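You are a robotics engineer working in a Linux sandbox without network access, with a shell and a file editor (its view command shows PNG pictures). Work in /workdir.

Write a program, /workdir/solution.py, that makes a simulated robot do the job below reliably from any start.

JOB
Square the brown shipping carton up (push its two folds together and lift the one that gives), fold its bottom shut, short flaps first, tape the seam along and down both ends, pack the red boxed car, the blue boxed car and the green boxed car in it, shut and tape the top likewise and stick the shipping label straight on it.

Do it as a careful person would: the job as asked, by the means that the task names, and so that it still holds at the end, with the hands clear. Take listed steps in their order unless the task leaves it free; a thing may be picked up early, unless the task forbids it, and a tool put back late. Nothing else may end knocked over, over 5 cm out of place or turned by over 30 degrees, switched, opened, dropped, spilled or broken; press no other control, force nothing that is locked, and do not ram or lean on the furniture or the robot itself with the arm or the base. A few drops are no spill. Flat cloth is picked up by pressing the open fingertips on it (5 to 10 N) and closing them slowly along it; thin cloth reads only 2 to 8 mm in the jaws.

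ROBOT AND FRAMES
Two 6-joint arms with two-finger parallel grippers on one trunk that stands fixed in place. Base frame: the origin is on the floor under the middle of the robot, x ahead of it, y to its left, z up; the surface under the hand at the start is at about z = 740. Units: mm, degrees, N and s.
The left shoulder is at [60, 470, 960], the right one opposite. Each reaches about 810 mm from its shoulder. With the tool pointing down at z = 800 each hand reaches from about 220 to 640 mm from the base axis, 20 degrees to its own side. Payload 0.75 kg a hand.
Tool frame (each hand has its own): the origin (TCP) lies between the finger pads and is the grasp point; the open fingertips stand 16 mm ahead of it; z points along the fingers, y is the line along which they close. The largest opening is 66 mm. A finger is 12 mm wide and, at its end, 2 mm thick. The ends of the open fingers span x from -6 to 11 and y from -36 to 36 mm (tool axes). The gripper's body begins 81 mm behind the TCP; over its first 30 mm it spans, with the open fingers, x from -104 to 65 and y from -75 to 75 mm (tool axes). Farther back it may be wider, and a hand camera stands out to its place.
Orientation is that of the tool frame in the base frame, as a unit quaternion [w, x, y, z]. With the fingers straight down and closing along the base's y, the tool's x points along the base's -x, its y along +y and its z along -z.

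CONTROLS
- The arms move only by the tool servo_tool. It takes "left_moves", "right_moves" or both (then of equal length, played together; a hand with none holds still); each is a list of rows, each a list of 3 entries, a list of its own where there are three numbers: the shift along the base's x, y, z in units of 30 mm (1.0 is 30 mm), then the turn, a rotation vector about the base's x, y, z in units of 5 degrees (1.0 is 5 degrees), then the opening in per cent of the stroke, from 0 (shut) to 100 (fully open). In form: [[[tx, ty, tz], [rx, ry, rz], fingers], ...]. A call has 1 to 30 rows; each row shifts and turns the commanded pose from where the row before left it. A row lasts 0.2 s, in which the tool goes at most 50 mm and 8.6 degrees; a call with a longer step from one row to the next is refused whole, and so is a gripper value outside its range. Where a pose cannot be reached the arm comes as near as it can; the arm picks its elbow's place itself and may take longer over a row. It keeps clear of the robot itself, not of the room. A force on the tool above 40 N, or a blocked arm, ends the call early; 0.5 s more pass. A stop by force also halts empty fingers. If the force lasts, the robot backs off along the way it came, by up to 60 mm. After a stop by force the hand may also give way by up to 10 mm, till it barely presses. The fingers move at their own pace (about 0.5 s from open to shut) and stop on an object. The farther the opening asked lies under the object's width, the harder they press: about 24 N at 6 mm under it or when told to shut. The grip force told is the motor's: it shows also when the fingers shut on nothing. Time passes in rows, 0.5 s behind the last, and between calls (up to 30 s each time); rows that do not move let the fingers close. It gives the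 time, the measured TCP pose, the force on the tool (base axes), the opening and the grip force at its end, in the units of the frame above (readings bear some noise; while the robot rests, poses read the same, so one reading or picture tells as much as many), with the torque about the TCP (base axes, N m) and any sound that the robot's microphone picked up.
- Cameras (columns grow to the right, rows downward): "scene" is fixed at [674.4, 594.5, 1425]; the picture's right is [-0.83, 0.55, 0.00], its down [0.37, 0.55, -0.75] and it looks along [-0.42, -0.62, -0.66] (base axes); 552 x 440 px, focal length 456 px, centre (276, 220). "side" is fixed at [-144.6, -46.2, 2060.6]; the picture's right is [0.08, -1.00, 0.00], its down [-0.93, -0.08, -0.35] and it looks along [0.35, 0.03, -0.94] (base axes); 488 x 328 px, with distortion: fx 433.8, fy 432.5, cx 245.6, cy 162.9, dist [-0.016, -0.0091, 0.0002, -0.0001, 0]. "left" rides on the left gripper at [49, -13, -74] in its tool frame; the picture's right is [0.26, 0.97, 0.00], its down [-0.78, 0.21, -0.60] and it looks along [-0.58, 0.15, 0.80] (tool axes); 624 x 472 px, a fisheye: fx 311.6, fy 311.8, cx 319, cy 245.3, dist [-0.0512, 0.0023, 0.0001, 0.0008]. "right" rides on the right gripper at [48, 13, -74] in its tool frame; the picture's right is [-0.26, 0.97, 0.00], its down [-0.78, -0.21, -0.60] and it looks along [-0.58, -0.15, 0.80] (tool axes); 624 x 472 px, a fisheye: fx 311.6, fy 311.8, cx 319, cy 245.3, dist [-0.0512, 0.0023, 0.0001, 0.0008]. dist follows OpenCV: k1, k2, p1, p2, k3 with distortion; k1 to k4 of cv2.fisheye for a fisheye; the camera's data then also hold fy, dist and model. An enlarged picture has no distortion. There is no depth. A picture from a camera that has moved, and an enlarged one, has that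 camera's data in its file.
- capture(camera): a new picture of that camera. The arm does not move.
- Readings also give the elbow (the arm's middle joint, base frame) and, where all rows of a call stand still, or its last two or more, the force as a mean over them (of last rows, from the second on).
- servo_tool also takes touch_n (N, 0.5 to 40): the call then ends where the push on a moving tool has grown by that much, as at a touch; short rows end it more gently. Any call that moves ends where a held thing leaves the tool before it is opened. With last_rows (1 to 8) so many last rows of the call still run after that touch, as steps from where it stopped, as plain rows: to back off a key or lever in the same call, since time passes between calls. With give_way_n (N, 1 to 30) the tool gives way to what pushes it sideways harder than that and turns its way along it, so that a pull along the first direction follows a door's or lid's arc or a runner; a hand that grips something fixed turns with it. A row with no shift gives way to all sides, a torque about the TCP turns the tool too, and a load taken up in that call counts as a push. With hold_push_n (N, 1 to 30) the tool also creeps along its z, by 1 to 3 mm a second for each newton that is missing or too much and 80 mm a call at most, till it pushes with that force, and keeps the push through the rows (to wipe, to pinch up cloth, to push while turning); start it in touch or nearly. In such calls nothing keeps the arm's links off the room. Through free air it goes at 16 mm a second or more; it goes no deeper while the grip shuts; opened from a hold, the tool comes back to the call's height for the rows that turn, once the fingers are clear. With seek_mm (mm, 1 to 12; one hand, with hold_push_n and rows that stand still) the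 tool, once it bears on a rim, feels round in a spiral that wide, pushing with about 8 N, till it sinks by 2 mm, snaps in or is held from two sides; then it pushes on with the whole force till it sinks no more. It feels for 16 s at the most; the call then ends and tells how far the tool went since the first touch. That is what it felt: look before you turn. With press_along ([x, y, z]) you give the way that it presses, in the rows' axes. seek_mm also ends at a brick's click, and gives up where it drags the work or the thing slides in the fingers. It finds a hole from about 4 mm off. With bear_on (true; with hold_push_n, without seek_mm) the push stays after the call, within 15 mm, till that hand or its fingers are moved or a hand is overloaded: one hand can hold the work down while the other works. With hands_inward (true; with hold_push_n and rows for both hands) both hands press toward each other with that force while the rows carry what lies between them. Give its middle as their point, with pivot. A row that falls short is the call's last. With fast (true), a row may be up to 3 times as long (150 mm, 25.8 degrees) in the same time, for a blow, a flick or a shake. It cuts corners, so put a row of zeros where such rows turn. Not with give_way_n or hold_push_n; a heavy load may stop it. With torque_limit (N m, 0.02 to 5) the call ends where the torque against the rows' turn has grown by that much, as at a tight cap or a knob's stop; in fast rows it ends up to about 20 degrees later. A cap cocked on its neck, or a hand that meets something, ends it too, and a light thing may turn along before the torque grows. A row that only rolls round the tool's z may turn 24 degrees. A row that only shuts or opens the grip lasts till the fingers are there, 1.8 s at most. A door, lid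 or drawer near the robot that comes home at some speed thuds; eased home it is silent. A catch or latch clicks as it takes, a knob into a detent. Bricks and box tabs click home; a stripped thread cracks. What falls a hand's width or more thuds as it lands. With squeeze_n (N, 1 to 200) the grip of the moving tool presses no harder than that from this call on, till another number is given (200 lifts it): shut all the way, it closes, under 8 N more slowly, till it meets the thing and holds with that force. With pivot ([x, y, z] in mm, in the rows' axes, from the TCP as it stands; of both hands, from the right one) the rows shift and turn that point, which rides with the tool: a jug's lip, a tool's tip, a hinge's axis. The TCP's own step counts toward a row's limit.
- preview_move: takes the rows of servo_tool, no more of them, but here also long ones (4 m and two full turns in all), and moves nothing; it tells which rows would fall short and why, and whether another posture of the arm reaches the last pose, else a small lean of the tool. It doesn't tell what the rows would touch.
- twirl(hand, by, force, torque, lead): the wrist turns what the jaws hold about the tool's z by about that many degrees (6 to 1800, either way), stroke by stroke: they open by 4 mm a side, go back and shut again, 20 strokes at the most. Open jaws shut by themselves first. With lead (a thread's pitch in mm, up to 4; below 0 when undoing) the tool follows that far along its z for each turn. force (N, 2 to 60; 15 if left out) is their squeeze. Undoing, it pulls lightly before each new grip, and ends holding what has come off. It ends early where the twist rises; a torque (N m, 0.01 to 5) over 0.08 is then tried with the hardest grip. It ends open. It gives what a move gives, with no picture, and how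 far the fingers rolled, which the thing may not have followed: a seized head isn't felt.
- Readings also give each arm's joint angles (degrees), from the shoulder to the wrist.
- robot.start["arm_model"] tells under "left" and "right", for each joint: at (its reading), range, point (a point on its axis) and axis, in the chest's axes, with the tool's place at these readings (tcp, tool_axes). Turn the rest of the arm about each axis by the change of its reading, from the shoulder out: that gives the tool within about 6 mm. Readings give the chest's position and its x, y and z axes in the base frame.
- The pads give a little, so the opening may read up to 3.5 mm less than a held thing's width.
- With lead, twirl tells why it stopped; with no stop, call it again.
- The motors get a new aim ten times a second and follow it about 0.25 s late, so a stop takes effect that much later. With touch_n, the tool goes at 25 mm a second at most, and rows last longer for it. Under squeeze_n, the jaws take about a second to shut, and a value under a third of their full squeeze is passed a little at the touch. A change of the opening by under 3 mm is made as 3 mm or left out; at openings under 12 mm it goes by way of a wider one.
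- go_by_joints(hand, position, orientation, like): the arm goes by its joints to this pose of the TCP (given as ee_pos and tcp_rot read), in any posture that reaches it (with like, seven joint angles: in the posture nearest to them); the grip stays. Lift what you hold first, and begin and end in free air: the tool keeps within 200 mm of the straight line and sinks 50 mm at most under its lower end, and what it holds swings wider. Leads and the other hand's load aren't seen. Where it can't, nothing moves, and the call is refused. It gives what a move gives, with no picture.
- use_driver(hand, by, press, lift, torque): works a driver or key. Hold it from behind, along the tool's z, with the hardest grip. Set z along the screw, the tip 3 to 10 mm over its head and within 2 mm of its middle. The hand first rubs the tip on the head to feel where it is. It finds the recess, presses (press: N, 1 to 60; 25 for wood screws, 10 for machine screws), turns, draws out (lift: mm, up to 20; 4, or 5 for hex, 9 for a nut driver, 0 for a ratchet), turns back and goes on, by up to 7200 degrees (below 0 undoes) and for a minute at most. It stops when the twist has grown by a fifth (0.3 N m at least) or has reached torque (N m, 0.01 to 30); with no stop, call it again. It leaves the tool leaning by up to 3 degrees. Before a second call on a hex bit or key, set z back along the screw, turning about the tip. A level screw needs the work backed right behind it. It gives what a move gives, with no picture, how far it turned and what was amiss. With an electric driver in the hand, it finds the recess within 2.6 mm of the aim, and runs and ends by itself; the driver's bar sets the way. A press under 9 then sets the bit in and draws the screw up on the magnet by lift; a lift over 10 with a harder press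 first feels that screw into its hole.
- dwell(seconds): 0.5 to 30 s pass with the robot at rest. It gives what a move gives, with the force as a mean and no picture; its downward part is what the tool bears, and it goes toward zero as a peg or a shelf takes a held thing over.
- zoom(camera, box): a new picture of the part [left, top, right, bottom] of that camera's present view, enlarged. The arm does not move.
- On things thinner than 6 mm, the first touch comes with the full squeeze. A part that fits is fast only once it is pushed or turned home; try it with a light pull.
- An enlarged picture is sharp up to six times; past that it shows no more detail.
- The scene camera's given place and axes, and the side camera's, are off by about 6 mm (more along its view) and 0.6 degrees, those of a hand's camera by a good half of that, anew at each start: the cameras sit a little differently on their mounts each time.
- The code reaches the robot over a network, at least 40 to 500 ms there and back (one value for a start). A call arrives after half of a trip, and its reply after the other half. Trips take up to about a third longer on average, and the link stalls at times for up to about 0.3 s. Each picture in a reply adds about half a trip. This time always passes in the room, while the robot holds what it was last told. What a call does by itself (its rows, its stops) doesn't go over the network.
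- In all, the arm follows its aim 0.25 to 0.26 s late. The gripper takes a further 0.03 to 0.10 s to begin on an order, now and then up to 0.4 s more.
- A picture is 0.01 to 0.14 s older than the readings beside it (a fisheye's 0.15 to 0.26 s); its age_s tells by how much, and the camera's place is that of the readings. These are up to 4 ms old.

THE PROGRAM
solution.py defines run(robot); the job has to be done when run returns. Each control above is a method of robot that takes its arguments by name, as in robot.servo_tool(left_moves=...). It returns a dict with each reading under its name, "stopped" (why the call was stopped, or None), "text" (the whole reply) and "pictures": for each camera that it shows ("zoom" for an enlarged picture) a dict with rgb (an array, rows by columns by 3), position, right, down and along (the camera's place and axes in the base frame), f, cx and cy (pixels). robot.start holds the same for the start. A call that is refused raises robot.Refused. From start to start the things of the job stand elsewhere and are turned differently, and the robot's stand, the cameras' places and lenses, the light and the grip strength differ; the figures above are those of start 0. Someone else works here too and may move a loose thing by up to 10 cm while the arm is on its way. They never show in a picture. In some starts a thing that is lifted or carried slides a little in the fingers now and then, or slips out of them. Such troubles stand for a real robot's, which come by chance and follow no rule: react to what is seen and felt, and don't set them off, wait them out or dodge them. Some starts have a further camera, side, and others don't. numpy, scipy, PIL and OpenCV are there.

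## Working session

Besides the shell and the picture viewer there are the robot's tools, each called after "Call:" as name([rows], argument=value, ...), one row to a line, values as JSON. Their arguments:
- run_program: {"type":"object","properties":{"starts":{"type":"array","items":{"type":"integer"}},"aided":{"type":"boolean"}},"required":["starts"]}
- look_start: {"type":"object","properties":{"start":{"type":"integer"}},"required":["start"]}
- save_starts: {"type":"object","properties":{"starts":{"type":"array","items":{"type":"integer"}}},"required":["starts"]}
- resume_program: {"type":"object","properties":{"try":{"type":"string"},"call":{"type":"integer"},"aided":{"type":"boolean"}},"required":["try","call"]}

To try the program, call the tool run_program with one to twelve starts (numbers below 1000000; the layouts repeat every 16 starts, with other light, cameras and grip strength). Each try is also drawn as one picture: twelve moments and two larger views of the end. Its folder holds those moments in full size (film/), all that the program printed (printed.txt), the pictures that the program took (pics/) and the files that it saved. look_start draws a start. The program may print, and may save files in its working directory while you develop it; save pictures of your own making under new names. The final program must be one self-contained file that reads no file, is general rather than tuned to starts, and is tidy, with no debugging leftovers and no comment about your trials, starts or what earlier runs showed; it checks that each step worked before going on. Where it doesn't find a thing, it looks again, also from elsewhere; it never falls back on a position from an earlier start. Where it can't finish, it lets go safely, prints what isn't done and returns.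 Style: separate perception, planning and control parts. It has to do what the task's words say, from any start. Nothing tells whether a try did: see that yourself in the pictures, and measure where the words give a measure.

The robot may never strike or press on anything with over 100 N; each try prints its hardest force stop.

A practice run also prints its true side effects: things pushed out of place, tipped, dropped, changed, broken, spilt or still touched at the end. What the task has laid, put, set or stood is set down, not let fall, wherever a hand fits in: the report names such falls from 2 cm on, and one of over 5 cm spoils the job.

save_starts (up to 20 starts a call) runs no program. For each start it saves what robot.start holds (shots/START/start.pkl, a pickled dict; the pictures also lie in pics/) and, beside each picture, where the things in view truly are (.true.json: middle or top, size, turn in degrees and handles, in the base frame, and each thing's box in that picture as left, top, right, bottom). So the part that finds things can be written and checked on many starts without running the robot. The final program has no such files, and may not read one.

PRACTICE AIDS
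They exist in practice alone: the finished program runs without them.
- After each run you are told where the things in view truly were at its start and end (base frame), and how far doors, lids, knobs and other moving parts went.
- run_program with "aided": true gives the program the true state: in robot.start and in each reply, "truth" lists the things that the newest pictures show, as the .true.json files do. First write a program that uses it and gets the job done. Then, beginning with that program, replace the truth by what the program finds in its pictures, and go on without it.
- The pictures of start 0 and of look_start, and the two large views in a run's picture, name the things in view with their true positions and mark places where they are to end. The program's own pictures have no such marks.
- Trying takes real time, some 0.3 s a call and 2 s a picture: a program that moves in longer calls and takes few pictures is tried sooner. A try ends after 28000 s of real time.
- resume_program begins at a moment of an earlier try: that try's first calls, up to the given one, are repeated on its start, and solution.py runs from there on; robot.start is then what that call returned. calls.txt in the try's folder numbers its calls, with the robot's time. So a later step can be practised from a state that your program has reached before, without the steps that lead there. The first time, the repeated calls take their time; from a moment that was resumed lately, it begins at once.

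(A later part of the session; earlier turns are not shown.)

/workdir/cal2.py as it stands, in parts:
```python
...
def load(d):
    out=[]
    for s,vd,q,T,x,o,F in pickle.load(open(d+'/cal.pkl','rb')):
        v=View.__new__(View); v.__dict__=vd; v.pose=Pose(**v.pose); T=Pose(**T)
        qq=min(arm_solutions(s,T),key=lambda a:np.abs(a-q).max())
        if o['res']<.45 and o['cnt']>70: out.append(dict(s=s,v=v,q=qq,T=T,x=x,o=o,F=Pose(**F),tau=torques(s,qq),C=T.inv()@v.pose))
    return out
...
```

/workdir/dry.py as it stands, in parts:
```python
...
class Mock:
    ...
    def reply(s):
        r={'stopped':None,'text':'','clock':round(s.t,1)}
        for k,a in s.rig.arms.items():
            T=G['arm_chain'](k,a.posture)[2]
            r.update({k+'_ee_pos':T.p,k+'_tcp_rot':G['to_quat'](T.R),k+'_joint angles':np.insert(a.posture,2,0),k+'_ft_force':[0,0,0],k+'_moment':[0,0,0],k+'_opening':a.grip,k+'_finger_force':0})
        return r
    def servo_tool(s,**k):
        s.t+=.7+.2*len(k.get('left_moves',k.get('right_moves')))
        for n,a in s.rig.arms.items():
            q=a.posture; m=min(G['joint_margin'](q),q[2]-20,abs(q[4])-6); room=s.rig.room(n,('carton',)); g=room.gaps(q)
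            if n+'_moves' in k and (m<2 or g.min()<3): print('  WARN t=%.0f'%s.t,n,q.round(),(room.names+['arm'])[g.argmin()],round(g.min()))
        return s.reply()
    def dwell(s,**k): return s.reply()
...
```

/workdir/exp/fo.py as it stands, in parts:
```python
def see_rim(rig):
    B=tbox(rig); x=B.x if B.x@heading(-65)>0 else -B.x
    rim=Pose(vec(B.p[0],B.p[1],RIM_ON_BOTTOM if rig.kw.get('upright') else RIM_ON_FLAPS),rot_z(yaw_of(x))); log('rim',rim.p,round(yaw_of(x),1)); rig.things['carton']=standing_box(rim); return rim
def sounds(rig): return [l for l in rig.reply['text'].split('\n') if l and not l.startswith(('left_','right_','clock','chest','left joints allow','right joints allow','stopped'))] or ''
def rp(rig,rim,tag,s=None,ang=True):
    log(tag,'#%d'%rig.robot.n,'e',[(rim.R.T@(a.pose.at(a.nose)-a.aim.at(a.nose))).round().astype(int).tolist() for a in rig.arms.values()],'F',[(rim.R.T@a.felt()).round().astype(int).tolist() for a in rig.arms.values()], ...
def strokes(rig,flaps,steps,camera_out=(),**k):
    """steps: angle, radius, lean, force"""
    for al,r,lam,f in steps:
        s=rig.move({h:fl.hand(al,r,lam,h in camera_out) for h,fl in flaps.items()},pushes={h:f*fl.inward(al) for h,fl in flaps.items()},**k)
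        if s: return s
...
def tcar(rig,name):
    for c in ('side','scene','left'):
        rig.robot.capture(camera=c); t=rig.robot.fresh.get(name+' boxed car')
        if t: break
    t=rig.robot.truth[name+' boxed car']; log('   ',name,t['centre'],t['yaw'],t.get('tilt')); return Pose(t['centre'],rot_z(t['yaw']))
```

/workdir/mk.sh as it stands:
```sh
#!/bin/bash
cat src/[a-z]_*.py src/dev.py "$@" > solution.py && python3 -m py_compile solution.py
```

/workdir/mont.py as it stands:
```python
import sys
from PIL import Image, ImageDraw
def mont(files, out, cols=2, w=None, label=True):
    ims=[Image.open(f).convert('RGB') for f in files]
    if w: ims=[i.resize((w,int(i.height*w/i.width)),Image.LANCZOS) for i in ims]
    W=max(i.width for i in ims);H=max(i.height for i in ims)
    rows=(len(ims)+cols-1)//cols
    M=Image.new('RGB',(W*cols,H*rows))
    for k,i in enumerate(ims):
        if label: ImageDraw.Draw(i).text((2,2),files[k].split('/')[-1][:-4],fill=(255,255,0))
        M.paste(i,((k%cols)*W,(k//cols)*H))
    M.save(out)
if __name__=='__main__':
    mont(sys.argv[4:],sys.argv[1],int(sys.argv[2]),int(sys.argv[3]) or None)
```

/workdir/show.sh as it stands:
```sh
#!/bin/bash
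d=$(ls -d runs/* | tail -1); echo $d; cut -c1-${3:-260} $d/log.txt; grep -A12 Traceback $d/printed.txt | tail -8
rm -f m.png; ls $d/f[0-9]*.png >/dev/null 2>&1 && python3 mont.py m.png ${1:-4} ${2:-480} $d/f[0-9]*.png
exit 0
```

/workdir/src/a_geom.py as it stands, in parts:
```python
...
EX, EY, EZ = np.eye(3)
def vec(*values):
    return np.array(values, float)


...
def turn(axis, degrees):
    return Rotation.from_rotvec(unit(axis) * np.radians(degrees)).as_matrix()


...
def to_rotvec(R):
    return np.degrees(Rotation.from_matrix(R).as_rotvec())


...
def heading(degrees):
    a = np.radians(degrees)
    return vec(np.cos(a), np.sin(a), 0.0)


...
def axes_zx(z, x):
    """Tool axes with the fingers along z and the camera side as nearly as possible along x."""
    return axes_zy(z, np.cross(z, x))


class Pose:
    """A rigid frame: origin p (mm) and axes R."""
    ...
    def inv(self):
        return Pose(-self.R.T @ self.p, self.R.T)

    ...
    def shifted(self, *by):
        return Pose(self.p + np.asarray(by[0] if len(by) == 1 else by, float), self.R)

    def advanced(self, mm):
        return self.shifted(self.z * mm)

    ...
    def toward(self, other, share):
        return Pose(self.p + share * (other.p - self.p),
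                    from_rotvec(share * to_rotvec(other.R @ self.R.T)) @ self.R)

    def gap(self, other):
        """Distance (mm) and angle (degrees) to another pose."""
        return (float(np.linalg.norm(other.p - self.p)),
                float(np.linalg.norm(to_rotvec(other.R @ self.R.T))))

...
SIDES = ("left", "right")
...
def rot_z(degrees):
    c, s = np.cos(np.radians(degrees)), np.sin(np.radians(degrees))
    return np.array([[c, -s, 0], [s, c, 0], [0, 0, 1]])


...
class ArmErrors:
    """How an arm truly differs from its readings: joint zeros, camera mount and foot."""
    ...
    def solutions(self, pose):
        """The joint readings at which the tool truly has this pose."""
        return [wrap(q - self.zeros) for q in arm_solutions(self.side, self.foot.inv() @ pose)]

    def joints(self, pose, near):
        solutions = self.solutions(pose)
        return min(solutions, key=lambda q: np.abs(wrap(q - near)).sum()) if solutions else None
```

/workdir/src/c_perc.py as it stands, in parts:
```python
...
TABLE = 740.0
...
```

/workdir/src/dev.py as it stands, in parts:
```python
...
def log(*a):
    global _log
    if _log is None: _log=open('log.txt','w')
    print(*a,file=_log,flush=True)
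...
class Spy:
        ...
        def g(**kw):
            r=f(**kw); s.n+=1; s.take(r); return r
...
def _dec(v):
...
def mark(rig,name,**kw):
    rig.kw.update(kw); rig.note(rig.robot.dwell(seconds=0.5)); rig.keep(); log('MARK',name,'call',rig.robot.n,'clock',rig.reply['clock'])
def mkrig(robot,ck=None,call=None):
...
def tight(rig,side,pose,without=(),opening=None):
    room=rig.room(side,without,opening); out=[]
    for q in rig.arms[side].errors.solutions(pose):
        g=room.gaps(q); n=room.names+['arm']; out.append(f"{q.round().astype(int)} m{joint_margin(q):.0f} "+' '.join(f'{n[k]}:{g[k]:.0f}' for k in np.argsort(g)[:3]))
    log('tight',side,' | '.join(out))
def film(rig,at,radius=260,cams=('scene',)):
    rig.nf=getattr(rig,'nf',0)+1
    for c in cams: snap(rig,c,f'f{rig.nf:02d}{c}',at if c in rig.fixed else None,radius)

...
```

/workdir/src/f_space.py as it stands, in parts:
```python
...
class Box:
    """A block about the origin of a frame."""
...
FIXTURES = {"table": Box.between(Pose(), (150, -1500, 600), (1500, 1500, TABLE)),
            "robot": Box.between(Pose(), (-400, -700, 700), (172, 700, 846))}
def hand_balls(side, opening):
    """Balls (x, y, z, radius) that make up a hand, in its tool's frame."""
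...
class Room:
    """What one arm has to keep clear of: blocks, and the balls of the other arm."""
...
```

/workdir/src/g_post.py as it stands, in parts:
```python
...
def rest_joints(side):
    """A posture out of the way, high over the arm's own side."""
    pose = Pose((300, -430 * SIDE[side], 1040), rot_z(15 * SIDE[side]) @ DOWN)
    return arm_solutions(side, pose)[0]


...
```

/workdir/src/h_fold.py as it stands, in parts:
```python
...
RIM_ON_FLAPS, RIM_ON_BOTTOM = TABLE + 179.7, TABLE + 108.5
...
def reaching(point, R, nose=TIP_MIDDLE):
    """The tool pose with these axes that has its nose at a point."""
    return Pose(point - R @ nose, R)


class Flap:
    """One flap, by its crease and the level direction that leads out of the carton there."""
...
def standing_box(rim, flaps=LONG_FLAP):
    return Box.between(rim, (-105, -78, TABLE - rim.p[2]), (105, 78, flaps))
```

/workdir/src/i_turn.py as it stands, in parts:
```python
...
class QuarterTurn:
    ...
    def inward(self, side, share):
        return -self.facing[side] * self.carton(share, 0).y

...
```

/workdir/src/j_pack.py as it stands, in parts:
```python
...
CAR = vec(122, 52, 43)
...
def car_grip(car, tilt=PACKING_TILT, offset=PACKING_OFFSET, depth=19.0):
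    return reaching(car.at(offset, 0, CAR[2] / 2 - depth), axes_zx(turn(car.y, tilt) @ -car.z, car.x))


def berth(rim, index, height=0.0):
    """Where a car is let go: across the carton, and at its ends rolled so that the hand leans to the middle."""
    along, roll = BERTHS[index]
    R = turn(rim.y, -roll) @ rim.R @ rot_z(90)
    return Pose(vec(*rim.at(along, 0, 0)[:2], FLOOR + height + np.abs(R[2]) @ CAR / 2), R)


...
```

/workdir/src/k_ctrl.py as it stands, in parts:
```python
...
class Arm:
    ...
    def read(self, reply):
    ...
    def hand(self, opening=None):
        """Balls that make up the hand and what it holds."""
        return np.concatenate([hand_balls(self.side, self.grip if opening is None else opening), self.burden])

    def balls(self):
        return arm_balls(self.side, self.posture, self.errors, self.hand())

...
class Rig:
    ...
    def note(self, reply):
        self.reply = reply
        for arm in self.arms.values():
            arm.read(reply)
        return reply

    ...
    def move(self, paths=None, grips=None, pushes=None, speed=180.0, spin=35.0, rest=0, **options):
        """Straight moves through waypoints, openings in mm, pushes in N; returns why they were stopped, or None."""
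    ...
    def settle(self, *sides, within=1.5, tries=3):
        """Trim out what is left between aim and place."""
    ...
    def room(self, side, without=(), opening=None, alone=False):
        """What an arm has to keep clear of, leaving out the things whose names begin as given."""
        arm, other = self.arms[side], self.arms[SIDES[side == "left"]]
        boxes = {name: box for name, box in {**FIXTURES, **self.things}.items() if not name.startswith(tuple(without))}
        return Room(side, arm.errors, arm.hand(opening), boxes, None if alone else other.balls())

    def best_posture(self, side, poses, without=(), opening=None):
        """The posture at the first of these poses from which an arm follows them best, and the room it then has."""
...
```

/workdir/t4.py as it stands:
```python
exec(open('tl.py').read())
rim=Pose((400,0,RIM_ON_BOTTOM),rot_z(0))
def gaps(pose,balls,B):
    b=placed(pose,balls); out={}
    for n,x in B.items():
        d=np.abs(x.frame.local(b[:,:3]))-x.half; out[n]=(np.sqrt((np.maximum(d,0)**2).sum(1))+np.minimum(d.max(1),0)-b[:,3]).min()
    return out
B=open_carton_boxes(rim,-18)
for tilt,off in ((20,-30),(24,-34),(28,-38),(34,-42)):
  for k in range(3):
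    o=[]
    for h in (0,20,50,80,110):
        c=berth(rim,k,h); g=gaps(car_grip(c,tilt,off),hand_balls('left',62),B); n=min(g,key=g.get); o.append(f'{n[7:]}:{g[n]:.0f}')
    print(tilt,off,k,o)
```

```bash
cd /workdir && cat >> exp/fo.py <<'EOF'
DRY='dry' in sys.argv[0]
def pinch_turn(rig,rim,goal,angle=0):
    near=Flap(rim,-rim.y,True); up=turn(near.along,-angle)@EZ; R=axes_zx(turn(near.inward(angle),22)@-up,rim.x); grip=reaching(near.crease+up*48,R); rel=rim.inv()@grip
    path=[rim.toward(goal,k)@rel for k in np.linspace(0,1,8)]
    q,sc=rig.best_posture('right',[grip.advanced(-50)]+path+[path[-1].advanced(-50)],('carton',),45); log('plan turn',q,sc)
    rig.go('right',q,grip=45,rest=2); rig.settle('right')
    s=rig.move({'right':grip},speed=80,rest=1); s=rig.move(grips={'right':0},rest=3); rp(rig,rim,'pinch',s)
    s=rig.move({'right':path[1:]},speed=60,spin=20,rest=2); rp(rig,goal,'turned',s); rig.settle('right')
    rig.move(grips={'right':40},rest=2); rig.move({'right':rig.right.aim.advanced(-60)}); rp(rig,goal,'let go',s)
    if DRY: rig.things['carton']=standing_box(goal); return goal
    r=see_rim(rig); return r if r.x@goal.x>0 else r@Pose(R=rot_z(180))
EOF
cat > exp/e48.py <<'EOF'
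def run(robot):
    rig=mkrig(robot,'070_start1',499); rim=rig.kw['rim']; L,R=rig.left,rig.right; P=L.aim; k=2; c=P@car_grip(Pose()).inv()
    rig.move(grips={'left':40},rest=3); rig.things.pop('green boxed car'); held=P.inv()@c; L.burden=Box(held,CAR).balls(); L.load=(0.1,held.p)
    rig.move({'left':P.shifted(0,0,80)},speed=80,rest=1); tcar(rig,'green')
    path=[car_grip(berth(rim,k,h)) for h in (190,100,20,0)]
    q,sc=rig.best_posture('left',path,('table',),56); rig.go('left',q,rest=2); rig.settle('left')
    s=rig.move({'left':path[1]},speed=100,rest=2); rig.settle('left'); tcar(rig,'green')
    s=rig.move({'left':path[2]},speed=60,rest=2); rig.settle('left'); rp(rig,rim,'low',s,False)
    s=rig.move({'left':path[3]},pushes={'left':-2*EZ},speed=30,rest=2); rp(rig,rim,'down',s,False)
    L.load=None; L.burden=L.burden[:0]; s=rig.move(grips={'left':58},pushes={'left':0*EZ},rest=2)
    s=rig.move({'left':[L.aim.advanced(-25),car_grip(berth(rim,k,120))]},speed=80,rest=1); rp(rig,rim,'out',s); [tcar(rig,n) for n in ('red','blue','green')]
    for n in list(rig.things):
        if n.startswith('carton '): 'leaflet' in n or rig.things.pop(n)
    rig.things['carton']=standing_box(rim); rig.go('left',rest_joints('left')); film(rig,rim.p,170,('scene','side')); mark(rig,'packed')
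    rim=pinch_turn(rig,rim,Pose((410,10,rim.p[2]),rot_z(-100)),-20); mark(rig,'across',rim=rim)
    F={'left':Flap(rim,-rim.x,False),'right':Flap(rim,rim.x,False)}
    for k in SIDES: tight(rig,k,F[k].hand(-15,55,80)); rig.go(k,F[k].hand(-15,55,80),grip=50,rest=2)
    rig.settle(*SIDES)
    for st_ in ((0,55,80,0),(8,55,76,5),(20,55,66,5),(40,55,48,5),(65,53,30,5),(92,42,28,5),(112,40,29,6),(134,38,29,8)):
        s=strokes(rig,F,[st_],speed=40,rest=1)
        if s or st_[0]>100: rp(rig,rim,f'short{st_}',s)
    rig.note(rig.robot.dwell(seconds=10)); rp(rig,rim,'dwelt',s)
    s=strokes(rig,F,[(100,40,29,3),(50,42,29,0)],speed=60); rig.move({k:a.aim.advanced(-70) for k,a in rig.arms.items()},rest=1); rp(rig,rim,'free',s)
    rig.go('left',rest_joints('left')); film(rig,rim.p,170,('scene','side'))
    if not DRY: r=see_rim(rig); rim=r if r.x@rim.x>0 else r@Pose(R=rot_z(180))
    rim=pinch_turn(rig,rim,Pose((390,-25,rim.p[2]),rot_z(-28)),-20); mark(rig,'station',rim=rim)
    near,far=Flap(rim,-rim.y,True),Flap(rim,rim.y,True)
    tight(rig,'right',near.hand(-38,60,80,True,20)); rig.go('right',near.hand(-38,60,80,True,20),grip=0,rest=2)
    tight(rig,'left',far.hand(-38,60,80)); rig.go('left',far.hand(-38,60,80),grip=50,rest=2); rig.settle(*SIDES); mark(rig,'sym',rim=rim)
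    def go(al,r,lam,f,**k):
        s=rig.move({'left':far.hand(al,r,lam),'right':near.hand(al,r,lam,True,20)},pushes={'left':f*far.inward(al),'right':f*near.inward(al)},**k); rp(rig,rim,f'sym{al} {f}',s); return s
    for st_ in ((-20,60,80,0),(-10,60,80,5),(8,60,78,5),(17,60,72,7),(21,60,70,11),(24,60,70,14)): go(*st_,speed=20,rest=1)
    for k in range(4):
        rig.note(rig.robot.dwell(seconds=6)); rp(rig,rim,'dwell')
    film(rig,rim.p,170,('scene','left')); mark(rig,'jam')
EOF
./mk.sh exp/sq.py exp/fo.py exp/e48.py; tail -1 runs/070_start1/calls.txt; python3 dry.py
```

```text
499 722.0 s servo_tool
         ~~~~~~~~^^^
  File "<string>", line 1372, in run
  File "/workdir/dry.py", line 29, in mk
    robot.start=z; rig=real(robot,ck,call); m.rig=rig; rig.note(m.reply()); return rig
                       ~~~~^^^^^^^^^^^^^^^
  File "<string>", line 1202, in mkrig
EOFError: Ran out of input
```

```bash
cd /workdir && sed -i "s/'070_start1',499/'070_start1',498/" exp/e48.py && ./mk.sh exp/sq.py exp/fo.py exp/e48.py; python3 dry.py
```

```text
  WARN t=2 left [  5.  41.  89.  35.  48. -95.] green boxed car -6
plan turn None -inf
  File "<string>", line 1186, in go
  File "<string>", line 1016, in go
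  File "<string>", line 1016, in <genexpr>
  File "<string>", line 578, in route
  File "<string>", line 556, in gaps
  File "<string>", line 539, in arm_balls
TypeError: unsupported operand type(s) for +: 'NoneType' and 'float'
```

```bash
cd /workdir && cat > t5.py <<'EOF'
exec(open('tl.py').read())
def prof(side,poses):
    e=ArmErrors(side); out=[]
    for q in e.solutions(poses[0]):
        Q=[]
        for p in poses:
            q=e.joints(p,q)
            if q is None: break
            Q.append(q)
        Q=np.array(Q); room=Room(side,e,hand_balls(side,40),FIXTURES)
        out.append(f'{len(Q)}/{len(poses)} '+' '.join(f'{a:.0f}..{b:.0f}' for a,b in zip(Q.min(0),Q.max(0)))+f' g{min(room.gaps(q).min() for q in Q):.0f}')
    return out[:1]
for z in (RIM_ON_BOTTOM,):
  for a,b in (((407,13,12),(410,10,-100)),((410,10,-100),(390,-25,-28))):
    rim,goal=[Pose((x,y,z),rot_z(w)) for x,y,w in (a,b)]
    for side,sg in (('right',-1),('left',1),('left',-1)):
      for cam in (1,-1):
        for lean in (22,0,-22):
          near=Flap(rim,sg*rim.y,True); up=turn(near.along,20)@EZ; n=near.inward(-20)*-sg
          grip=reaching(near.crease+up*48,axes_zx(turn(n,lean)@-up,cam*rim.x)); rel=rim.inv()@grip
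          print(a[2],side,sg,cam,lean,prof(side,[rim.toward(goal,k)@rel for k in np.linspace(0,1,12)]))
EOF
python3 t5.py
```

```text
12 right -1 1 22 ['12/12 37..67 19..51 42..100 -20..32 34..99 -158..-5 g109']
12 right -1 1 0 ['12/12 40..70 20..43 55..95 -20..19 45..79 -159..-7 g115']
12 right -1 1 -22 ['10/12 46..72 18..49 47..100 -32..5 33..95 -146..-25 g104']
12 right -1 -1 22 ['12/12 37..67 18..54 38..100 -20..32 33..101 23..175 g105']
12 right -1 -1 0 ['12/12 40..70 20..41 58..95 -20..19 45..78 21..174 g116']
12 right -1 -1 -22 ['11/12 46..71 19..60 24..100 -32..6 33..109 34..159 g109']
12 left 1 1 22 ['4/12 35..36 30..54 37..81 25..31 73..105 -164..-146 g145']
12 left 1 1 0 ['7/12 36..44 19..59 25..95 15..20 49..100 -177..176 g142']
12 left 1 1 -22 ['9/12 35..54 15..51 43..106 -22..29 31..79 -164..180 g128']
12 left 1 -1 22 ['4/12 35..36 31..56 32..79 25..31 73..107 16..34 g145']
12 left 1 -1 0 ['6/12 36..43 20..48 45..94 15..20 50..88 -4..47 g146']
12 left 1 -1 -22 ['9/12 35..53 15..53 39..105 -21..29 32..81 -33..84 g145']
12 left -1 1 22 []
12 left -1 1 0 []
12 left -1 1 -22 []
12 left -1 -1 22 []
12 left -1 -1 0 []
12 left -1 -1 -22 []
-100 right -1 1 22 ['12/12 40..67 15..27 86..106 -20..34 32..57 -134..-5 g109']
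-100 right -1 1 0 ['12/12 50..70 13..43 55..105 -20..6 42..79 -105..-7 g112']
-100 right -1 1 -22 []
-100 right -1 -1 22 ['12/12 39..67 15..26 88..106 -20..34 31..58 46..175 g105']
-100 right -1 -1 0 ['12/12 49..70 13..41 58..105 -20..6 42..78 73..174 g113']
-100 right -1 -1 -22 []
-100 left 1 1 22 []
-100 left 1 1 0 []
-100 left 1 1 -22 []
-100 left 1 -1 22 []
-100 left 1 -1 0 []
-100 left 1 -1 -22 []
-100 left -1 1 22 ['3/12 71..71 42..58 30..59 -27..-25 90..108 157..163 g109']
-100 left -1 1 0 ['7/12 66..71 26..63 16..84 -20..-19 60..104 -176..179 g112']
-100 left -1 1 -22 ['10/12 59..73 17..54 38..102 -28..0 31..80 -175..176 g101']
-100 left -1 -1 22 ['3/12 71..71 44..62 22..57 -27..-26 91..112 -23..-18 g105']
-100 left -1 -1 0 ['6/12 67..71 27..53 37..83 -20..-19 60..92 -25..3 g113']
-100 left -1 -1 -22 ['10/12 60..73 18..56 32..101 -28..-0 32..83 -44..30 g106']
```

```bash
cd /workdir && python3 - <<'EOF'
s=open('exp/fo.py').read()
a=s.index("    near=Flap(rim,-rim.y,True); up=turn(near.along,-angle)"); b=s.index("    rig.go('right',q,grip=45,rest=2); rig.settle('right')\n    s=rig.move({'right':grip},speed=80,rest=1); s=rig.move(grips={'right':0},rest=3); rp(rig,rim,'pinch'")
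s=s[:a]+"""    near=Flap(rim,-rim.y,True); up=turn(near.along,-angle)@EZ; best=(None,-99)
    for lean in (0,12,24):
        for cam in (1,-1):
            grip=reaching(near.crease+up*48,axes_zx(turn(near.inward(angle),lean)@-up,cam*rim.x)); rel=rim.inv()@grip
            path=[rim.toward(goal,k)@rel for k in np.linspace(0,1,8)]
            q,sc=rig.best_posture('right',[grip.advanced(-45)]+path+[path[-1].advanced(-45)],('carton',),45)
            if sc>best[1]: best=(q,sc,grip,path,lean,cam)
    q,sc,grip,path,lean,cam=best; log('plan turn',q,sc,lean,cam)
"""+s[b:]
s=s.replace("rig.move({'right':rig.right.aim.advanced(-60)}); rp(rig,goal,'let go',s)","rig.move({'right':rig.right.aim.advanced(-45)}); rp(rig,goal,'let go',s)")
open('exp/fo.py','w').write(s)
EOF
./mk.sh exp/sq.py exp/fo.py exp/e48.py; python3 dry.py
```

```text
  WARN t=2 left [  5.  41.  89.  35.  48. -95.] green boxed car -6
plan turn [  40.1   28.6   72.8   15.9   68.1 -163.4] 19.142777832302382 0 1
tight left [ 19  39 101  87  77  45] m31 carton:13 table:67 arm:133 | [  19   39  101  -93  -78 -135] m27 carton:13 table:67 arm:133
tight right [ 29  27 126 117  61  18] m43 carton:13 gun handle:26 table:70 | [  29   27  126  -63  -67 -162] m13 carton:13 gun handle:26 table:70
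plan turn [ 69.7  20.3  90.5 -22.   40.8 -10.4] 27.8056319490433 24 1
tight right [  29   22  137  118   65 -167] m8 carton:30 gun handle:69 robot:93 | [ 29  22 137 -62 -70  13] m35 carton:30 gun handle:69 robot:93
tight left [23 53 70 77 88 60] m17 carton:37 table:64 robot:161 | [  23   53   70 -103  -89 -120] m16 carton:37 table:64 robot:161
dry ok 111 s
```

Call:
resume_program(try="070_start1", call=498, aided=true)

```text
start 1: the program ran to its end; ended at 909 s after 118 calls; force stops 0; side effects: ship carton front top is still touched; picture: runs/071_start1/film.png
truly, at the start (base frame, mm): brown shipping carton middle [495.0, 66.0, 742.0], turned -103.0 degrees; red boxed car middle [405.0, 366.0, 761.0], turned -53.0 degrees; brown shipping carton inside top [449.0, 76.0, 816.0], turned -103.0 degrees; blue boxed car middle [659.0, 246.0, 761.0], turned -18.0 degrees; green boxed car middle [543.0, 375.0, 761.0], turned -80.0 degrees; shipping label middle [643.0, -376.0, 815.0], turned -59.0 degrees; brown shipping carton left bottom flap middle [417.0, 112.0, 748.0], turned to 0.0 degrees (shut 90.0, open 0.0); brown shipping carton back bottom flap middle [375.0, -56.0, 751.0], turned to 0.0 degrees (shut 90.0, open 0.0); brown shipping carton front bottom flap middle [407.0, 86.0, 742.0], turned to 0.0 degrees (shut 90.0, open 0.0); brown shipping carton left wall middle [501.0, 93.0, 748.0], turned to 2.0 degrees (shut 90.0, open 0.0); brown shipping carton back wall middle [463.0, -75.0, 751.0], turned to 178.0 degrees (shut 90.0, open 0.0); brown shipping carton left top flap middle [585.0, 74.0, 748.0], turned to 0.0 degrees (shut 90.0, open 0.0); brown shipping carton front top flap middle [583.0, 46.0, 742.0], turned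 to 0.0 degrees (shut 90.0, open 0.0); brown shipping carton back top flap middle [551.0, -95.0, 751.0], turned to 0.0 degrees (shut 90.0, open 0.0)
truly, at the end (base frame, mm): brown shipping carton middle [364.0, -65.0, 796.0], turned 149.0 degrees; red boxed car middle [456.0, -24.0, 774.0], turned 57.0 degrees; brown shipping carton inside top [402.0, -1.0, 748.0], turned 149.0 degrees; blue boxed car middle [346.0, 30.0, 769.0], turned -118.0 degrees; green boxed car middle [394.0, -4.0, 767.0], turned -119.0 degrees; shipping label middle [643.0, -376.0, 815.0], turned -59.0 degrees; brown shipping carton front top flap middle [366.0, -61.0, 886.0], turned to 6.6 degrees (shut 90.0, open 0.0); brown shipping carton back top flap middle [439.0, 62.0, 885.0], turned to 2.7 degrees (shut 90.0, open 0.0); brown shipping carton left top flap middle [488.0, -51.0, 881.0], turned to 1.9 degrees (shut 90.0, open 0.0); brown shipping carton right top flap middle [315.0, 51.0, 881.0], turned to 1.6 degrees (shut 90.0, open 0.0); brown shipping carton back wall middle [439.0, 64.0, 795.0], turned to 90.3 degrees (shut 90.0, open 0.0); brown shipping carton left wall middle [489.0, -52.0, 795.0], turned to 89.7 degrees (shut 90.0, open 0.0); brown shipping carton right wall middle [314.0, 51.0, 795.0], turned to 89.7 degrees (shut 90.0, open 0.0); brown shipping carton front bottom flap middle [383.0, -33.0, 742.0], turned to 89.7 degrees (shut 90.0, open 0.0); brown shipping carton back bottom flap middle [420.0, 31.0, 742.0], turned to 89.7 degrees (shut 90.0, open 0.0); brown shipping carton left bottom flap middle [457.0, -34.0, 746.0], turned to 89.7 degrees (shut 90.0, open 0.0)
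truly, parts that move: brown shipping carton left bottom flap turns from 90 (shut) to 0 (open) degrees: 0 at the start, 0 to 89.7 on the way, 89.7 at the end; brown shipping carton back bottom flap turns from 90 (shut) to 0 (open) degrees: 0 at the start, 0 to 90 on the way, 89.7 at the end; brown shipping carton front bottom flap turns from 90 (shut) to 0 (open) degrees: 0 at the start, 0 to 90.1 on the way, 89.7 at the end; brown shipping carton left wall turns from 90 (shut) to 0 (open) degrees: 2 at the start, 2 to 89.7 on the way, 89.7 at the end; brown shipping carton back wall turns from 90 (shut) to 0 (open) degrees: 178 at the start, 90.3 to 178 on the way, 90.3 at the end; brown shipping carton left top flap turns from 90 (shut) to 0 (open) degrees: 0 at the start, 0 to 10.1 on the way, 1.9 at the end; brown shipping carton front top flap turns from 90 (shut) to 0 (open) degrees: 0 at the start, -20.2 to 18.2 on the way, 6.6 at the end; brown shipping carton back top flap turns from 90 (shut) to 0 (open) degrees: 0 at the start, -20.9 to 20.4 on the way, 2.7 at the end
```

```bash
cd /workdir && ./show.sh 3 520 200
```

```text
runs/071_start1
    green [543.0, 376.0, 840.0] -79.0 0
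    green [411.0, 14.0, 874.0] -77.0 0
low #514 e [[-7, -7, 10], [-2, -1, 0]] F [[3, -3, -7], [3, 1, -1]] ft [32, 1] gap 353  
down #515 e [[-11, -11, 21], [-2, -1, 0]] F [[8, -11, -30], [3, 1, -1]] ft [17, 0] gap 361  
out #517 e [[-2, -26, 31], [-2, -1, 0]] F [[12, -24, -35], [3, 1, -1]] ft [6, 1] gap 315  
     bbf=89.9 btf=-20.8 fbf=89.9 ftf=-20.2 lbf=89.7 lw=89.7 rbf=89.7 rtf=1.3 carton[424, -64, 795] y-167 t90
    red [461.0, 28.0, 773.0] 100.0 90
    blue [345.0, -8.0, 769.0] -75.0 0
    green [402.0, 0.0, 767.0] -76.0 4
MARK packed call 525 clock 757.7
plan turn [  40.1   28.6   72.8   15.9   68.1 -163.4] 19.142777832302382 0 1
pinch #531 e [[-1, -28, 57], [1, -1, 0]] F [[42, -5, -132], [0, 0, 3]] ft [3, 6] gap 417  
     btf=-20.8 fbf=89.9 ftf=-18.8 lbf=89.7 lw=89.7 rbf=89.7 rtf=1.3 carton[424, -63, 795] y-167 t90
turned #534 e [[26, 9, 57], [-1, -1, -1]] F [[-11, 41, -132], [2, 0, 0]] ft [2, 15] gap 230  
     btf=-20.8 fbf=89.9 ftf=-19.4 lbf=89.7 lw=89.7 rbf=89.7 rtf=1.3 carton[339, 30, 795] y81 t90
let go #540 e [[26, 9, 57], [1, 0, -1]] F [[-11, 41, -132], [4, -1, 3]] ft [2, 6] gap 213  
     btf=-20.8 fbf=89.9 ftf=-19.4 lbf=89.7 lw=89.7 rbf=89.7 rtf=1.3 carton[338, 28, 795] y81 t90
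rim [411.5  16.7 848.5] -99.0
MARK across call 544 clock 785.8
tight left [ 18  38 103  88  76  44] m32 carton:13 table:67 arm:137 | [  18   38  103  -92  -78 -136] m27 carton:13 table:67 arm:137
tight right [ 29  28 124 116  61  20] m42 carton:13 gun handle:27 table:70 | [  29   28  124  -64  -67 -160] m15 carton:13 gun handle:27 table:70
short(112, 40, 29, 6) #557 e [[14, 7, 44], [6, 2, -8]] F [[101, 141, -48], [7, -4, -3]] ft [5, 4] gap 110  
     bbf=89.9 btf=-20.8 ftf=-19.4 lbf=89.7 ltf=2 lw=89.7 rbf=89.7 rtf=1.6 carton[344, 83, 795] y81 t90
short(134, 38, 29, 8) #559 e [[7, 10, 39], [11, 6, -9]] F [[91, 134, -42], [0, 0, -10]] ft [7, 4] gap 129  
     bbf=89.9 btf=-20.8 ftf=-19.4 lbf=89.7 ltf=2 lw=89.7 rbf=89.7 rtf=1.6 carton[344, 83, 795] y81 t90
dwelt #561 e [[7, 10, 38], [12, 5, -11]] F [[92, 135, -43], [0, -1, -9]] ft [4, 3] gap 129  
     bbf=89.9 btf=-20.8 ftf=-19.4 lbf=89.7 ltf=2 lw=89.7 rbf=89.7 rtf=1.6 carton[344, 83, 795] y81 t90
free #565 e [[25, 9, 50], [0, 2, -2]] F [[93, 152, -45], [1, -1, -1]] ft [6, 12] gap 187  
     bbf=89.9 btf=-20.8 ftf=-19.4 lbf=89.7 ltf=2 lw=89.7 rbf=89.7 rtf=1.6 carton[344, 83, 795] y81 t90
rim [417.5  71.7 848.5] -99.0
plan turn [ 71.2  31.4  72.3 -20.2  47.7 -12.8] 27.554354903005247 24 1
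pinch #576 e [[25, 10, 57], [-1, 0, -1]] F [[-10, 42, -132], [0, 0, -5]] ft [5, 9] gap 218  
     btf=-20.7 fbf=89.9 ftf=-19 lbf=89.7 ltf=2 lw=89.7 rbf=89.7 rtf=1.6 carton[345, 83, 795] y81 t90
turned #578 e [[17, -20, 57], [1, 0, -2]] F [[36, 23, -132], [-1, -5, 6]] ft [3, 8] gap 449  
     btf=-20.7 fbf=89.9 ftf=-19.6 lbf=89.7 ltf=2 lw=89.7 rbf=89.7 rtf=1.6 carton[361, -93, 795] y152 t90
let go #583 e [[17, -20, 57], [0, 1, -2]] F [[36, 23, -132], [0, -2, 3]] ft [2, 6] gap 463  
     btf=-20.7 fbf=89.8 ftf=-19.6 lbf=89.7 ltf=2 lw=89.7 rbf=89.7 rtf=1.6 carton[361, -94, 795] y152 t90
rim [395.6 -28.1 848.5] -28.0
MARK station call 587 clock 856.6
tight right [  28   23  136  117   65 -166] m9 carton:30 gun handle:69 robot:97 | [ 28  23 136 -63 -71  14] m34 carton:30 gun handle:69 robot:97
tight left [24 54 68 77 88 61] m16 carton:37 table:64 robot:158 | [  24   54   68 -103  -90 -119] m15 carton:37 table:64 robot:158
MARK sym call 593 clock 869.5
sym-20 0 #594 e [[13, -2, 11], [0, 0, -2]] F [[-13, 5, 9], [1, 5, -2]] ft [6, 7] gap 195  
     bbf=89.8 btf=-18.3 fbf=89.8 ftf=-18.2 lbf=89.7 ltf=2 lw=89.7 rtf=1.6 carton[361, -94, 795] y152 t90
sym-10 5 #596 e [[13, -9, 14], [0, 4, 0]] F [[-11, 2, 11], [0, -5, 2]] ft [7, 9] gap 174  
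     bbf=89.8 btf=-4.4 fbf=89.8 ftf=-4.6 lbf=89.7 ltf=2 lw=89.7 rtf=1.6 carton[360, -94, 795] y153 t90
sym8 5 #598 e [[12, -9, 13], [0, 2, -1]] F [[-5, 0, 12], [0, 4, 0]] ft [14, 9] gap 134  
     bbf=89.8 btf=11.8 fbf=89.8 ftf=12.2 lbf=89.7 ltf=2 lw=89.7 rtf=1.6 carton[360, -94, 795] y153 t90
sym17 7 #600 e [[9, -19, 19], [0, 2, -1]] F [[13, -6, 7], [0, 4, -1]] ft [3, 7] gap 114  
     bbf=89.8 btf=20.4 fbf=89.8 ftf=18.2 lbf=89.7 ltf=2 lw=89.7 rtf=1.6 carton[359, -89, 795] y152 t90
sym21 11 #602 e [[-3, -46, 21], [-4, 3, -2]] F [[22, -5, 6], [1, 3, -1]] ft [3, 6] gap 106  
     bbf=89.8 btf=2.7 fbf=89.8 ftf=6.7 lbf=89.7 ltf=2 lw=89.7 rtf=1.6 carton[358, -67, 795] y147 t90
sym24 14 #604 e [[-9, -54, 22], [-4, 4, -1]] F [[25, -7, 4], [0, -3, 2]] ft [4, 8] gap 101  
     bbf=89.8 btf=2.7 fbf=89.8 ftf=6.6 lbf=89.7 ltf=2 lw=89.7 rtf=1.6 carton[362, -65, 795] y149 t90
dwell #606 e [[-9, -53, 20], [-4, 5, -1]] F [[24, -7, 4], [0, -5, 4]] ft [2, 7] gap 101  
     bbf=89.8 btf=2.7 fbf=89.8 ftf=6.6 lbf=89.7 ltf=2 lw=89.7 rtf=1.6 carton[363, -65, 795] y149 t90
dwell #608 e [[-10, -53, 19], [-3, 5, -1]] F [[24, -7, 5], [0, -5, 4]] ft [1, 5] gap 101  
     bbf=89.8 btf=2.7 fbf=89.8 ftf=6.6 lbf=89.7 ltf=2 lw=89.7 rtf=1.6 carton[364, -65, 796] y149 t90
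dwell #610 e [[-10, -53, 18], [-3, 5, -1]] F [[24, -7, 5], [0, -5, 4]] ft [1, 4] gap 101  
     bbf=89.7 btf=2.7 fbf=89.8 ftf=6.6 lbf=89.7 ltf=2 lw=89.7 rtf=1.6 carton[364, -65, 796] y149 t90
dwell #612 e [[-10, -53, 18], [-3, 6, -2]] F [[24, -7, 5], [0, -5, 4]] ft [1, 3] gap 101  
     bbf=89.7 btf=2.7 fbf=89.7 ftf=6.6 lbf=89.7 ltf=2 lw=89.7 rtf=1.6 carton[364, -65, 796] y149 t90
MARK jam call 616 clock 908.8
```

View /workdir/m.png

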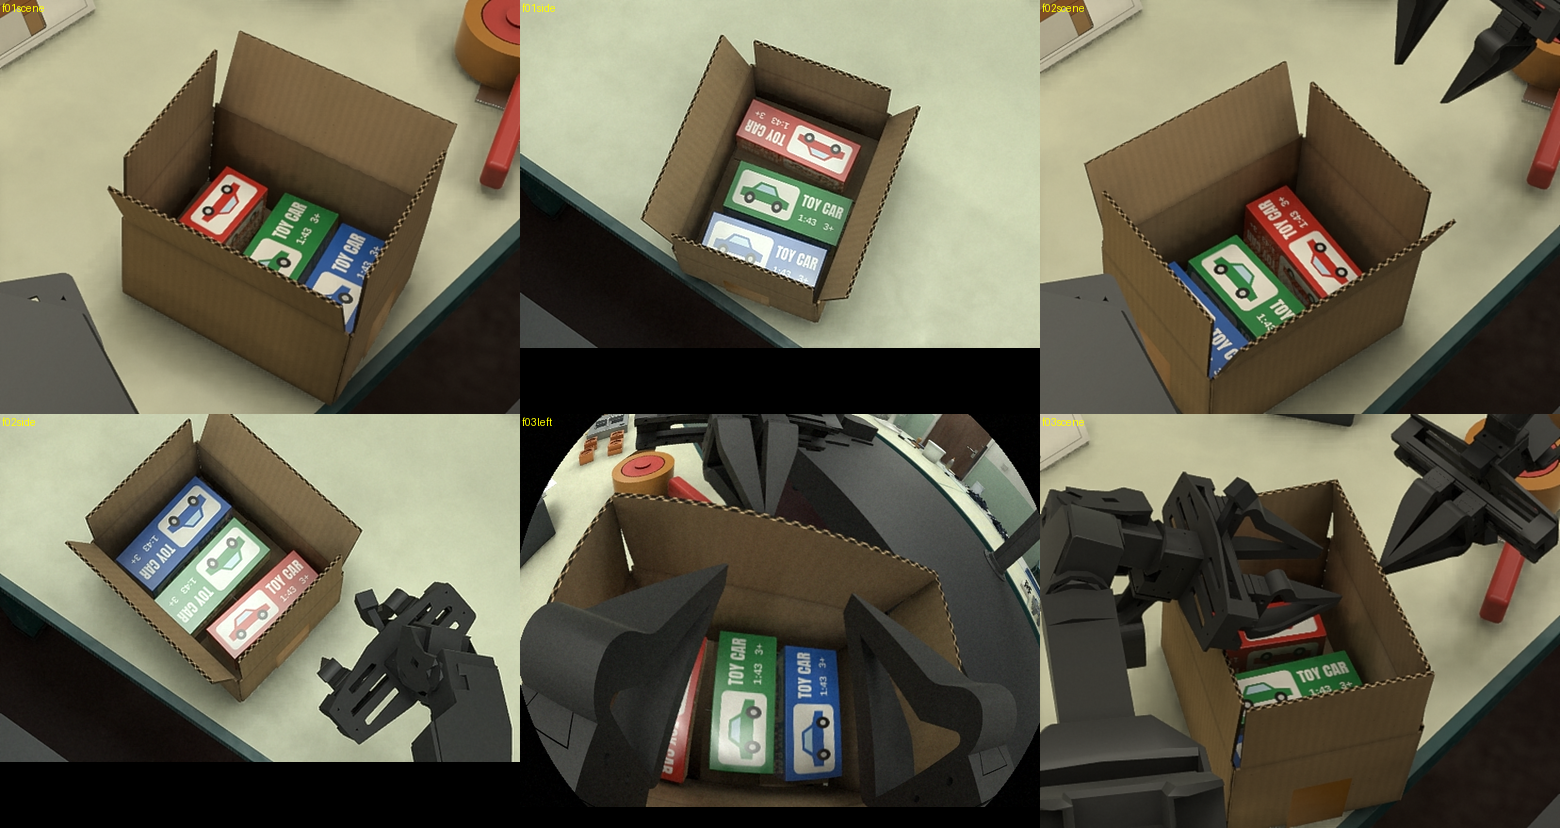

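```bash
cd /workdir && sed -i 's/BERTHS = .*/BERTHS = ((61.0, 31.0), (-61.0, -31.0), (0.0, 0.0))/' src/j_pack.py; python3 t4.py | grep "^2[48]"; python3 - <<'EOF'
exec(open('/workdir/tl.py').read())
with open('runs/071_start1/states.pkl','rb') as f:
    while True:
        n,d=pickle.load(f)
        if n>527: break
        if n>=507:
            a=_dec(d['arms']['left']); print(n,'sent-read',a['sent'].p-a['reading'].p,to_rotvec(a['sent'].R@a['reading'].R.T),'sent',a['sent'].p,'trim',a['trim'],'F',a['force'])
EOF
```

```text
24 -34 0 ['flap 3:4', 'flap 3:10', 'flap 0:11', 'flap 0:11', 'flap 0:11']
24 -34 1 ['flap 3:4', 'flap 3:10', 'flap 2:11', 'flap 2:11', 'flap 2:11']
24 -34 2 ['flap 3:7', 'flap 1:15', 'flap 0:22', 'flap 0:29', 'flap 0:42']
28 -38 0 ['flap 1:9', 'flap 0:11', 'flap 0:11', 'flap 0:11', 'flap 0:11']
28 -38 1 ['flap 1:9', 'flap 2:11', 'flap 2:11', 'flap 2:11', 'flap 2:11']
28 -38 2 ['wall 1:14', 'wall 1:14', 'flap 0:22', 'flap 0:27', 'flap 3:40']
507 sent-read [ 2.6 -3.7  9.8] [-0.9 -0.4 -0.2] sent [413.8 -26.3 889.9] trim [ 0.   0.5 -0.7  0.1  0.6 -0.2] F [-5.2  7.4  0.7]
508 sent-read [ 8.3 -5.4 30. ] [-2.7 -1.8  0.2] sent [419.2 -28.7 912.4] trim [-0.3  0.5 -0.8  0.1  0.6 -0.2] F [ 4.  -4.1 -6.5]
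510 sent-read [ 6.3 -5.8 27.5] [-2.4 -1.9  0.1] sent [422.7 -28.1 913.6] trim [-0.3  0.5 -0.8  0.1  0.6 -0.2] F [-0.3  0.7 -5.8]
511 sent-read [ -0.8   2.6 -11.4] [0.9 0.8 0.1] sent [418.  -24.9 810.8] trim [-0.2  1.7  0.   0.1  0.4 -0.1] F [-0.9  1.  16.1]
512 sent-read [ -7.9   8.3 -29. ] [2.8 2.6 0.3] sent [410.6 -19.9 792.4] trim [-0.1  2.9  0.6 -0.2  0.9  0.7] F [-4.4  7.2 23.3]
513 sent-read [-13.5  15.1 -44.3] [4.4 4.5 0.9] sent [404.3 -13.5 775.2] trim [-0.1  4.   1.2 -0.2  1.6  1.5] F [-0.6  1.2 30.3]
514 sent-read [ -8.8  23.9 -53.4] [5.4 4.9 2. ] sent [398.   -6.7 760.2] trim [-0.1  4.   1.2 -0.2  1.6  1.5] F [-4.   3.1 31.9]
515 sent-read [ -6.1  28.  -62.1] [6.1 3.8 0.6] sent [397.8  -7.3 742.5] trim [-0.1  3.7  1.1 -0.2  1.5  1.4] F [-5.7  9.3 14.2]
516 sent-read [ -2.3  22.1 -44. ] [4.6 3.3 1.2] sent [403.8 -14.8 762.9] trim [-0.1  3.7  1.1 -0.2  1.5  1.4] F [-5.   7.3  2.1]
521 sent-read [ -3.8  24.3 -26.7] [3.6 2.3 1.5] sent [413.3 -22.9 907.9] trim [-0.   1.8  0.5 -0.1  0.7  0.7] F [ 0.7  0.4 -6. ]
525 sent-read [ -5.   30.2 -53.6] [-0.2  6.3  2.7] sent [ 299.5  431.2 1044.5] trim [0. 0. 0. 0. 0. 0.] F [ 4.3 -1.7  1.5]
526 sent-read [ -4.5  29.8 -53.4] [-0.3  6.2  2.7] sent [ 299.5  431.2 1044.5] trim [0. 0. 0. 0. 0. 0.] F [ 3.4 -1.4  1.2]
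527 sent-read [ -4.4  29.8 -53.5] [-0.3  6.2  2.7] sent [ 299.5  431.2 1044.5] trim [0. 0. 0. 0. 0. 0.] F [ 3.1 -0.9  1.3]
```

```bash
cd /workdir && python3 - <<'EOF'
exec(open('/workdir/tl.py').read())
out=[]
for p in sorted(glob.glob('runs/*/states.pkl')):
    with open(p,'rb') as f:
        while True:
            try: n,d=pickle.load(f)
            except EOFError: break
            for k in SIDES:
                a=d['arms'][k]; s,r=_dec(a['sent']),_dec(a['reading']); g=s.gap(r)
                if g[0]>45 and '071' not in p: out.append((round(g[0]),round(g[1]),p[5:8],n,k[0]))
print(sorted(out)[::-1][:40])
EOF
```

```text
[(83, 6, '051', 164, 'r'), (68, 10, '053', 200, 'l'), (67, 5, '051', 162, 'r'), (66, 8, '053', 204, 'l'), (65, 9, '053', 202, 'l'), (58, 8, '061', 282, 'r'), (58, 6, '053', 206, 'l'), (55, 8, '061', 266, 'r'), (55, 7, '053', 199, 'l'), (55, 4, '040', 66, 'l'), (54, 6, '059', 238, 'r'), (52, 4, '062', 237, 'r'), (52, 4, '061', 237, 'r'), (51, 6, '061', 246, 'r'), (51, 6, '059', 242, 'r'), (51, 4, '060', 236, 'r'), (51, 4, '040', 68, 'l'), (50, 4, '051', 157, 'r'), (49, 7, '061', 265, 'r'), (49, 5, '059', 239, 'r'), (49, 5, '040', 66, 'r'), (49, 4, '062', 238, 'r'), (49, 4, '062', 236, 'r'), (49, 4, '061', 238, 'r'), (49, 4, '061', 236, 'r'), (48, 4, '040', 64, 'l'), (47, 5, '069', 461, 'l'), (47, 5, '055', 175, 'l'), (47, 5, '054', 176, 'l'), (47, 4, '059', 243, 'r'), (47, 3, '060', 238, 'r'), (46, 5, '059', 251, 'r')]
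```

```bash
cd /workdir && cat > exp/e49.py <<'EOF'
def run(robot):
    rig=mkrig(robot,'070_start1',498); rim=rig.kw['rim']; L,R=rig.left,rig.right
    P=reaching(vec(580,-170,TABLE),axes_zx(-EZ,heading(210))); rig.go('right',P.advanced(-30),grip=0,rest=2); rig.settle('right')
    rig.move({'right':P},speed=30,rest=1)
    for d in (35,10,5,5,5,5,5,5):
        R.sent=R.sent.shifted(0,0,-d); rig.note(rig.robot.servo_tool(right_moves=[[[0,0,-d/30/4],[0,0,0],0]]*4)); a=(round(R.sent.gap(R.reading)[0]),R.force.round(),rig.reply['stopped'])
        rig.note(rig.robot.servo_tool(right_moves=[[[0,0,0],[0,0,0],0]]*3)); log(a,round(R.sent.gap(R.reading)[0]),R.force.round(),sounds(rig))
        if rig.reply['stopped']: break
    log(rig.reply['text'])
    R.sent=R.sent.shifted(0,0,120); rig.note(rig.robot.servo_tool(right_moves=[[[0,0,.5],[0,0,0],0]]*8)); log(R.sent.p-R.reading.p)
EOF
./mk.sh exp/sq.py exp/fo.py exp/e49.py; python3 dry.py | tail -3
```

```text
  File "<string>", line 1018, in go
Trouble: the right arm finds no way
```

Call:
resume_program(try="070_start1", call=498)

```text
start 1: the program crashed; ended at 721 s after 0 calls; force stops 0; side effects: none; picture: runs/072_start1/film.png
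truly, at the start (base frame, mm): brown shipping carton middle [495.0, 66.0, 742.0], turned -103.0 degrees; red boxed car middle [405.0, 366.0, 761.0], turned -53.0 degrees; brown shipping carton inside top [449.0, 76.0, 816.0], turned -103.0 degrees; blue boxed car middle [659.0, 246.0, 761.0], turned -18.0 degrees; green boxed car middle [543.0, 375.0, 761.0], turned -80.0 degrees; shipping label middle [643.0, -376.0, 815.0], turned -59.0 degrees; brown shipping carton left bottom flap middle [417.0, 112.0, 748.0], turned to 0.0 degrees (shut 90.0, open 0.0); brown shipping carton back bottom flap middle [375.0, -56.0, 751.0], turned to 0.0 degrees (shut 90.0, open 0.0); brown shipping carton front bottom flap middle [407.0, 86.0, 742.0], turned to 0.0 degrees (shut 90.0, open 0.0); brown shipping carton left wall middle [501.0, 93.0, 748.0], turned to 2.0 degrees (shut 90.0, open 0.0); brown shipping carton back wall middle [463.0, -75.0, 751.0], turned to 178.0 degrees (shut 90.0, open 0.0); brown shipping carton left top flap middle [585.0, 74.0, 748.0], turned to 0.0 degrees (shut 90.0, open 0.0); brown shipping carton front top flap middle [583.0, 46.0, 742.0], turned to 0.0 degrees (shut 90.0, open 0.0); brown shipping carton back top flap middle [551.0, -95.0, 751.0], turned to 0.0 degrees (shut 90.0, open 0.0)
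truly, at the end (base frame, mm): brown shipping carton middle [423.0, -60.0, 795.0], turned -168.0 degrees; red boxed car middle [466.0, 29.0, 769.0], turned 96.0 degrees; brown shipping carton inside top [407.0, 12.0, 748.0], turned -168.0 degrees; blue boxed car middle [352.0, 2.0, 769.0], turned -74.0 degrees; green boxed car middle [543.0, 376.0, 761.0], turned -79.0 degrees; shipping label middle [643.0, -376.0, 815.0], turned -59.0 degrees; red tape gun middle [403.0, -349.0, 769.0], turned -69.0 degrees; brown shipping carton back wall middle [390.0, 85.0, 795.0], turned to 90.3 degrees (shut 90.0, open 0.0); brown shipping carton left wall middle [506.0, 34.0, 795.0], turned to 89.7 degrees (shut 90.0, open 0.0); brown shipping carton back top flap middle [387.0, 98.0, 883.0], turned to -20.9 degrees (shut 90.0, open 0.0); brown shipping carton left bottom flap middle [470.0, 26.0, 745.0], turned to 89.7 degrees (shut 90.0, open 0.0); brown shipping carton left top flap middle [506.0, 34.0, 881.0], turned to 0.0 degrees (shut 90.0, open 0.0); guide pillar middle [405.0, -595.0, 775.0], turned -90.0 degrees; brown shipping carton back bottom flap middle [398.0, 49.0, 742.0], turned to 90.0 degrees (shut 90.0, open 0.0); guide pillar middle [405.0, -655.0, 775.0], turned -90.0 degrees; cavity insert middle [485.0, -600.0, 753.0], turned 86.0 degrees
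truly, parts that move: brown shipping carton left bottom flap turns from 90 (shut) to 0 (open) degrees: 0 at the start, 0 to 89.7 on the way, 89.7 at the end; brown shipping carton back bottom flap turns from 90 (shut) to 0 (open) degrees: 0 at the start, 0 to 90 on the way, 90 at the end; brown shipping carton front bottom flap turns from 90 (shut) to 0 (open) degrees: 0 at the start, 0 to 0 on the way, 0 at the end; brown shipping carton left wall turns from 90 (shut) to 0 (open) degrees: 2 at the start, 2 to 89.7 on the way, 89.7 at the end; brown shipping carton back wall turns from 90 (shut) to 0 (open) degrees: 178 at the start, 90.3 to 178 on the way, 90.3 at the end; brown shipping carton left top flap turns from 90 (shut) to 0 (open) degrees: 0 at the start, 0 to 0 on the way, 0 at the end; brown shipping carton front top flap turns from 90 (shut) to 0 (open) degrees: 0 at the start, 0 to 0 on the way, 0 at the end; brown shipping carton back top flap turns from 90 (shut) to 0 (open) degrees: 0 at the start, -20.9 to 0 on the way, -20.9 at the end
Traceback (most recent call last):
  File "solution.py", line 1378, in run
    P=reaching(vec(580,-170,TABLE),axes_zx(-EZ,heading(210))); rig.go('right',P.advanced(-30),grip=0,rest=2); rig.settle('right')
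                                                               ~~~~~~^^^^^^^^^^^^^^^^^^^^^^^^^^^^^^^^^^^^^^^
  File "solution.py", line 1186, in go
    def go(s,*a,**k): s.keep(); return Rig.go(s,*a,**k)
                                       ~~~~~~^^^^^^^^^^
  File "solution.py", line 1018, in go
    raise Trouble(f"the {side} arm finds no way")
<run_path>.Trouble: the right arm finds no way
```

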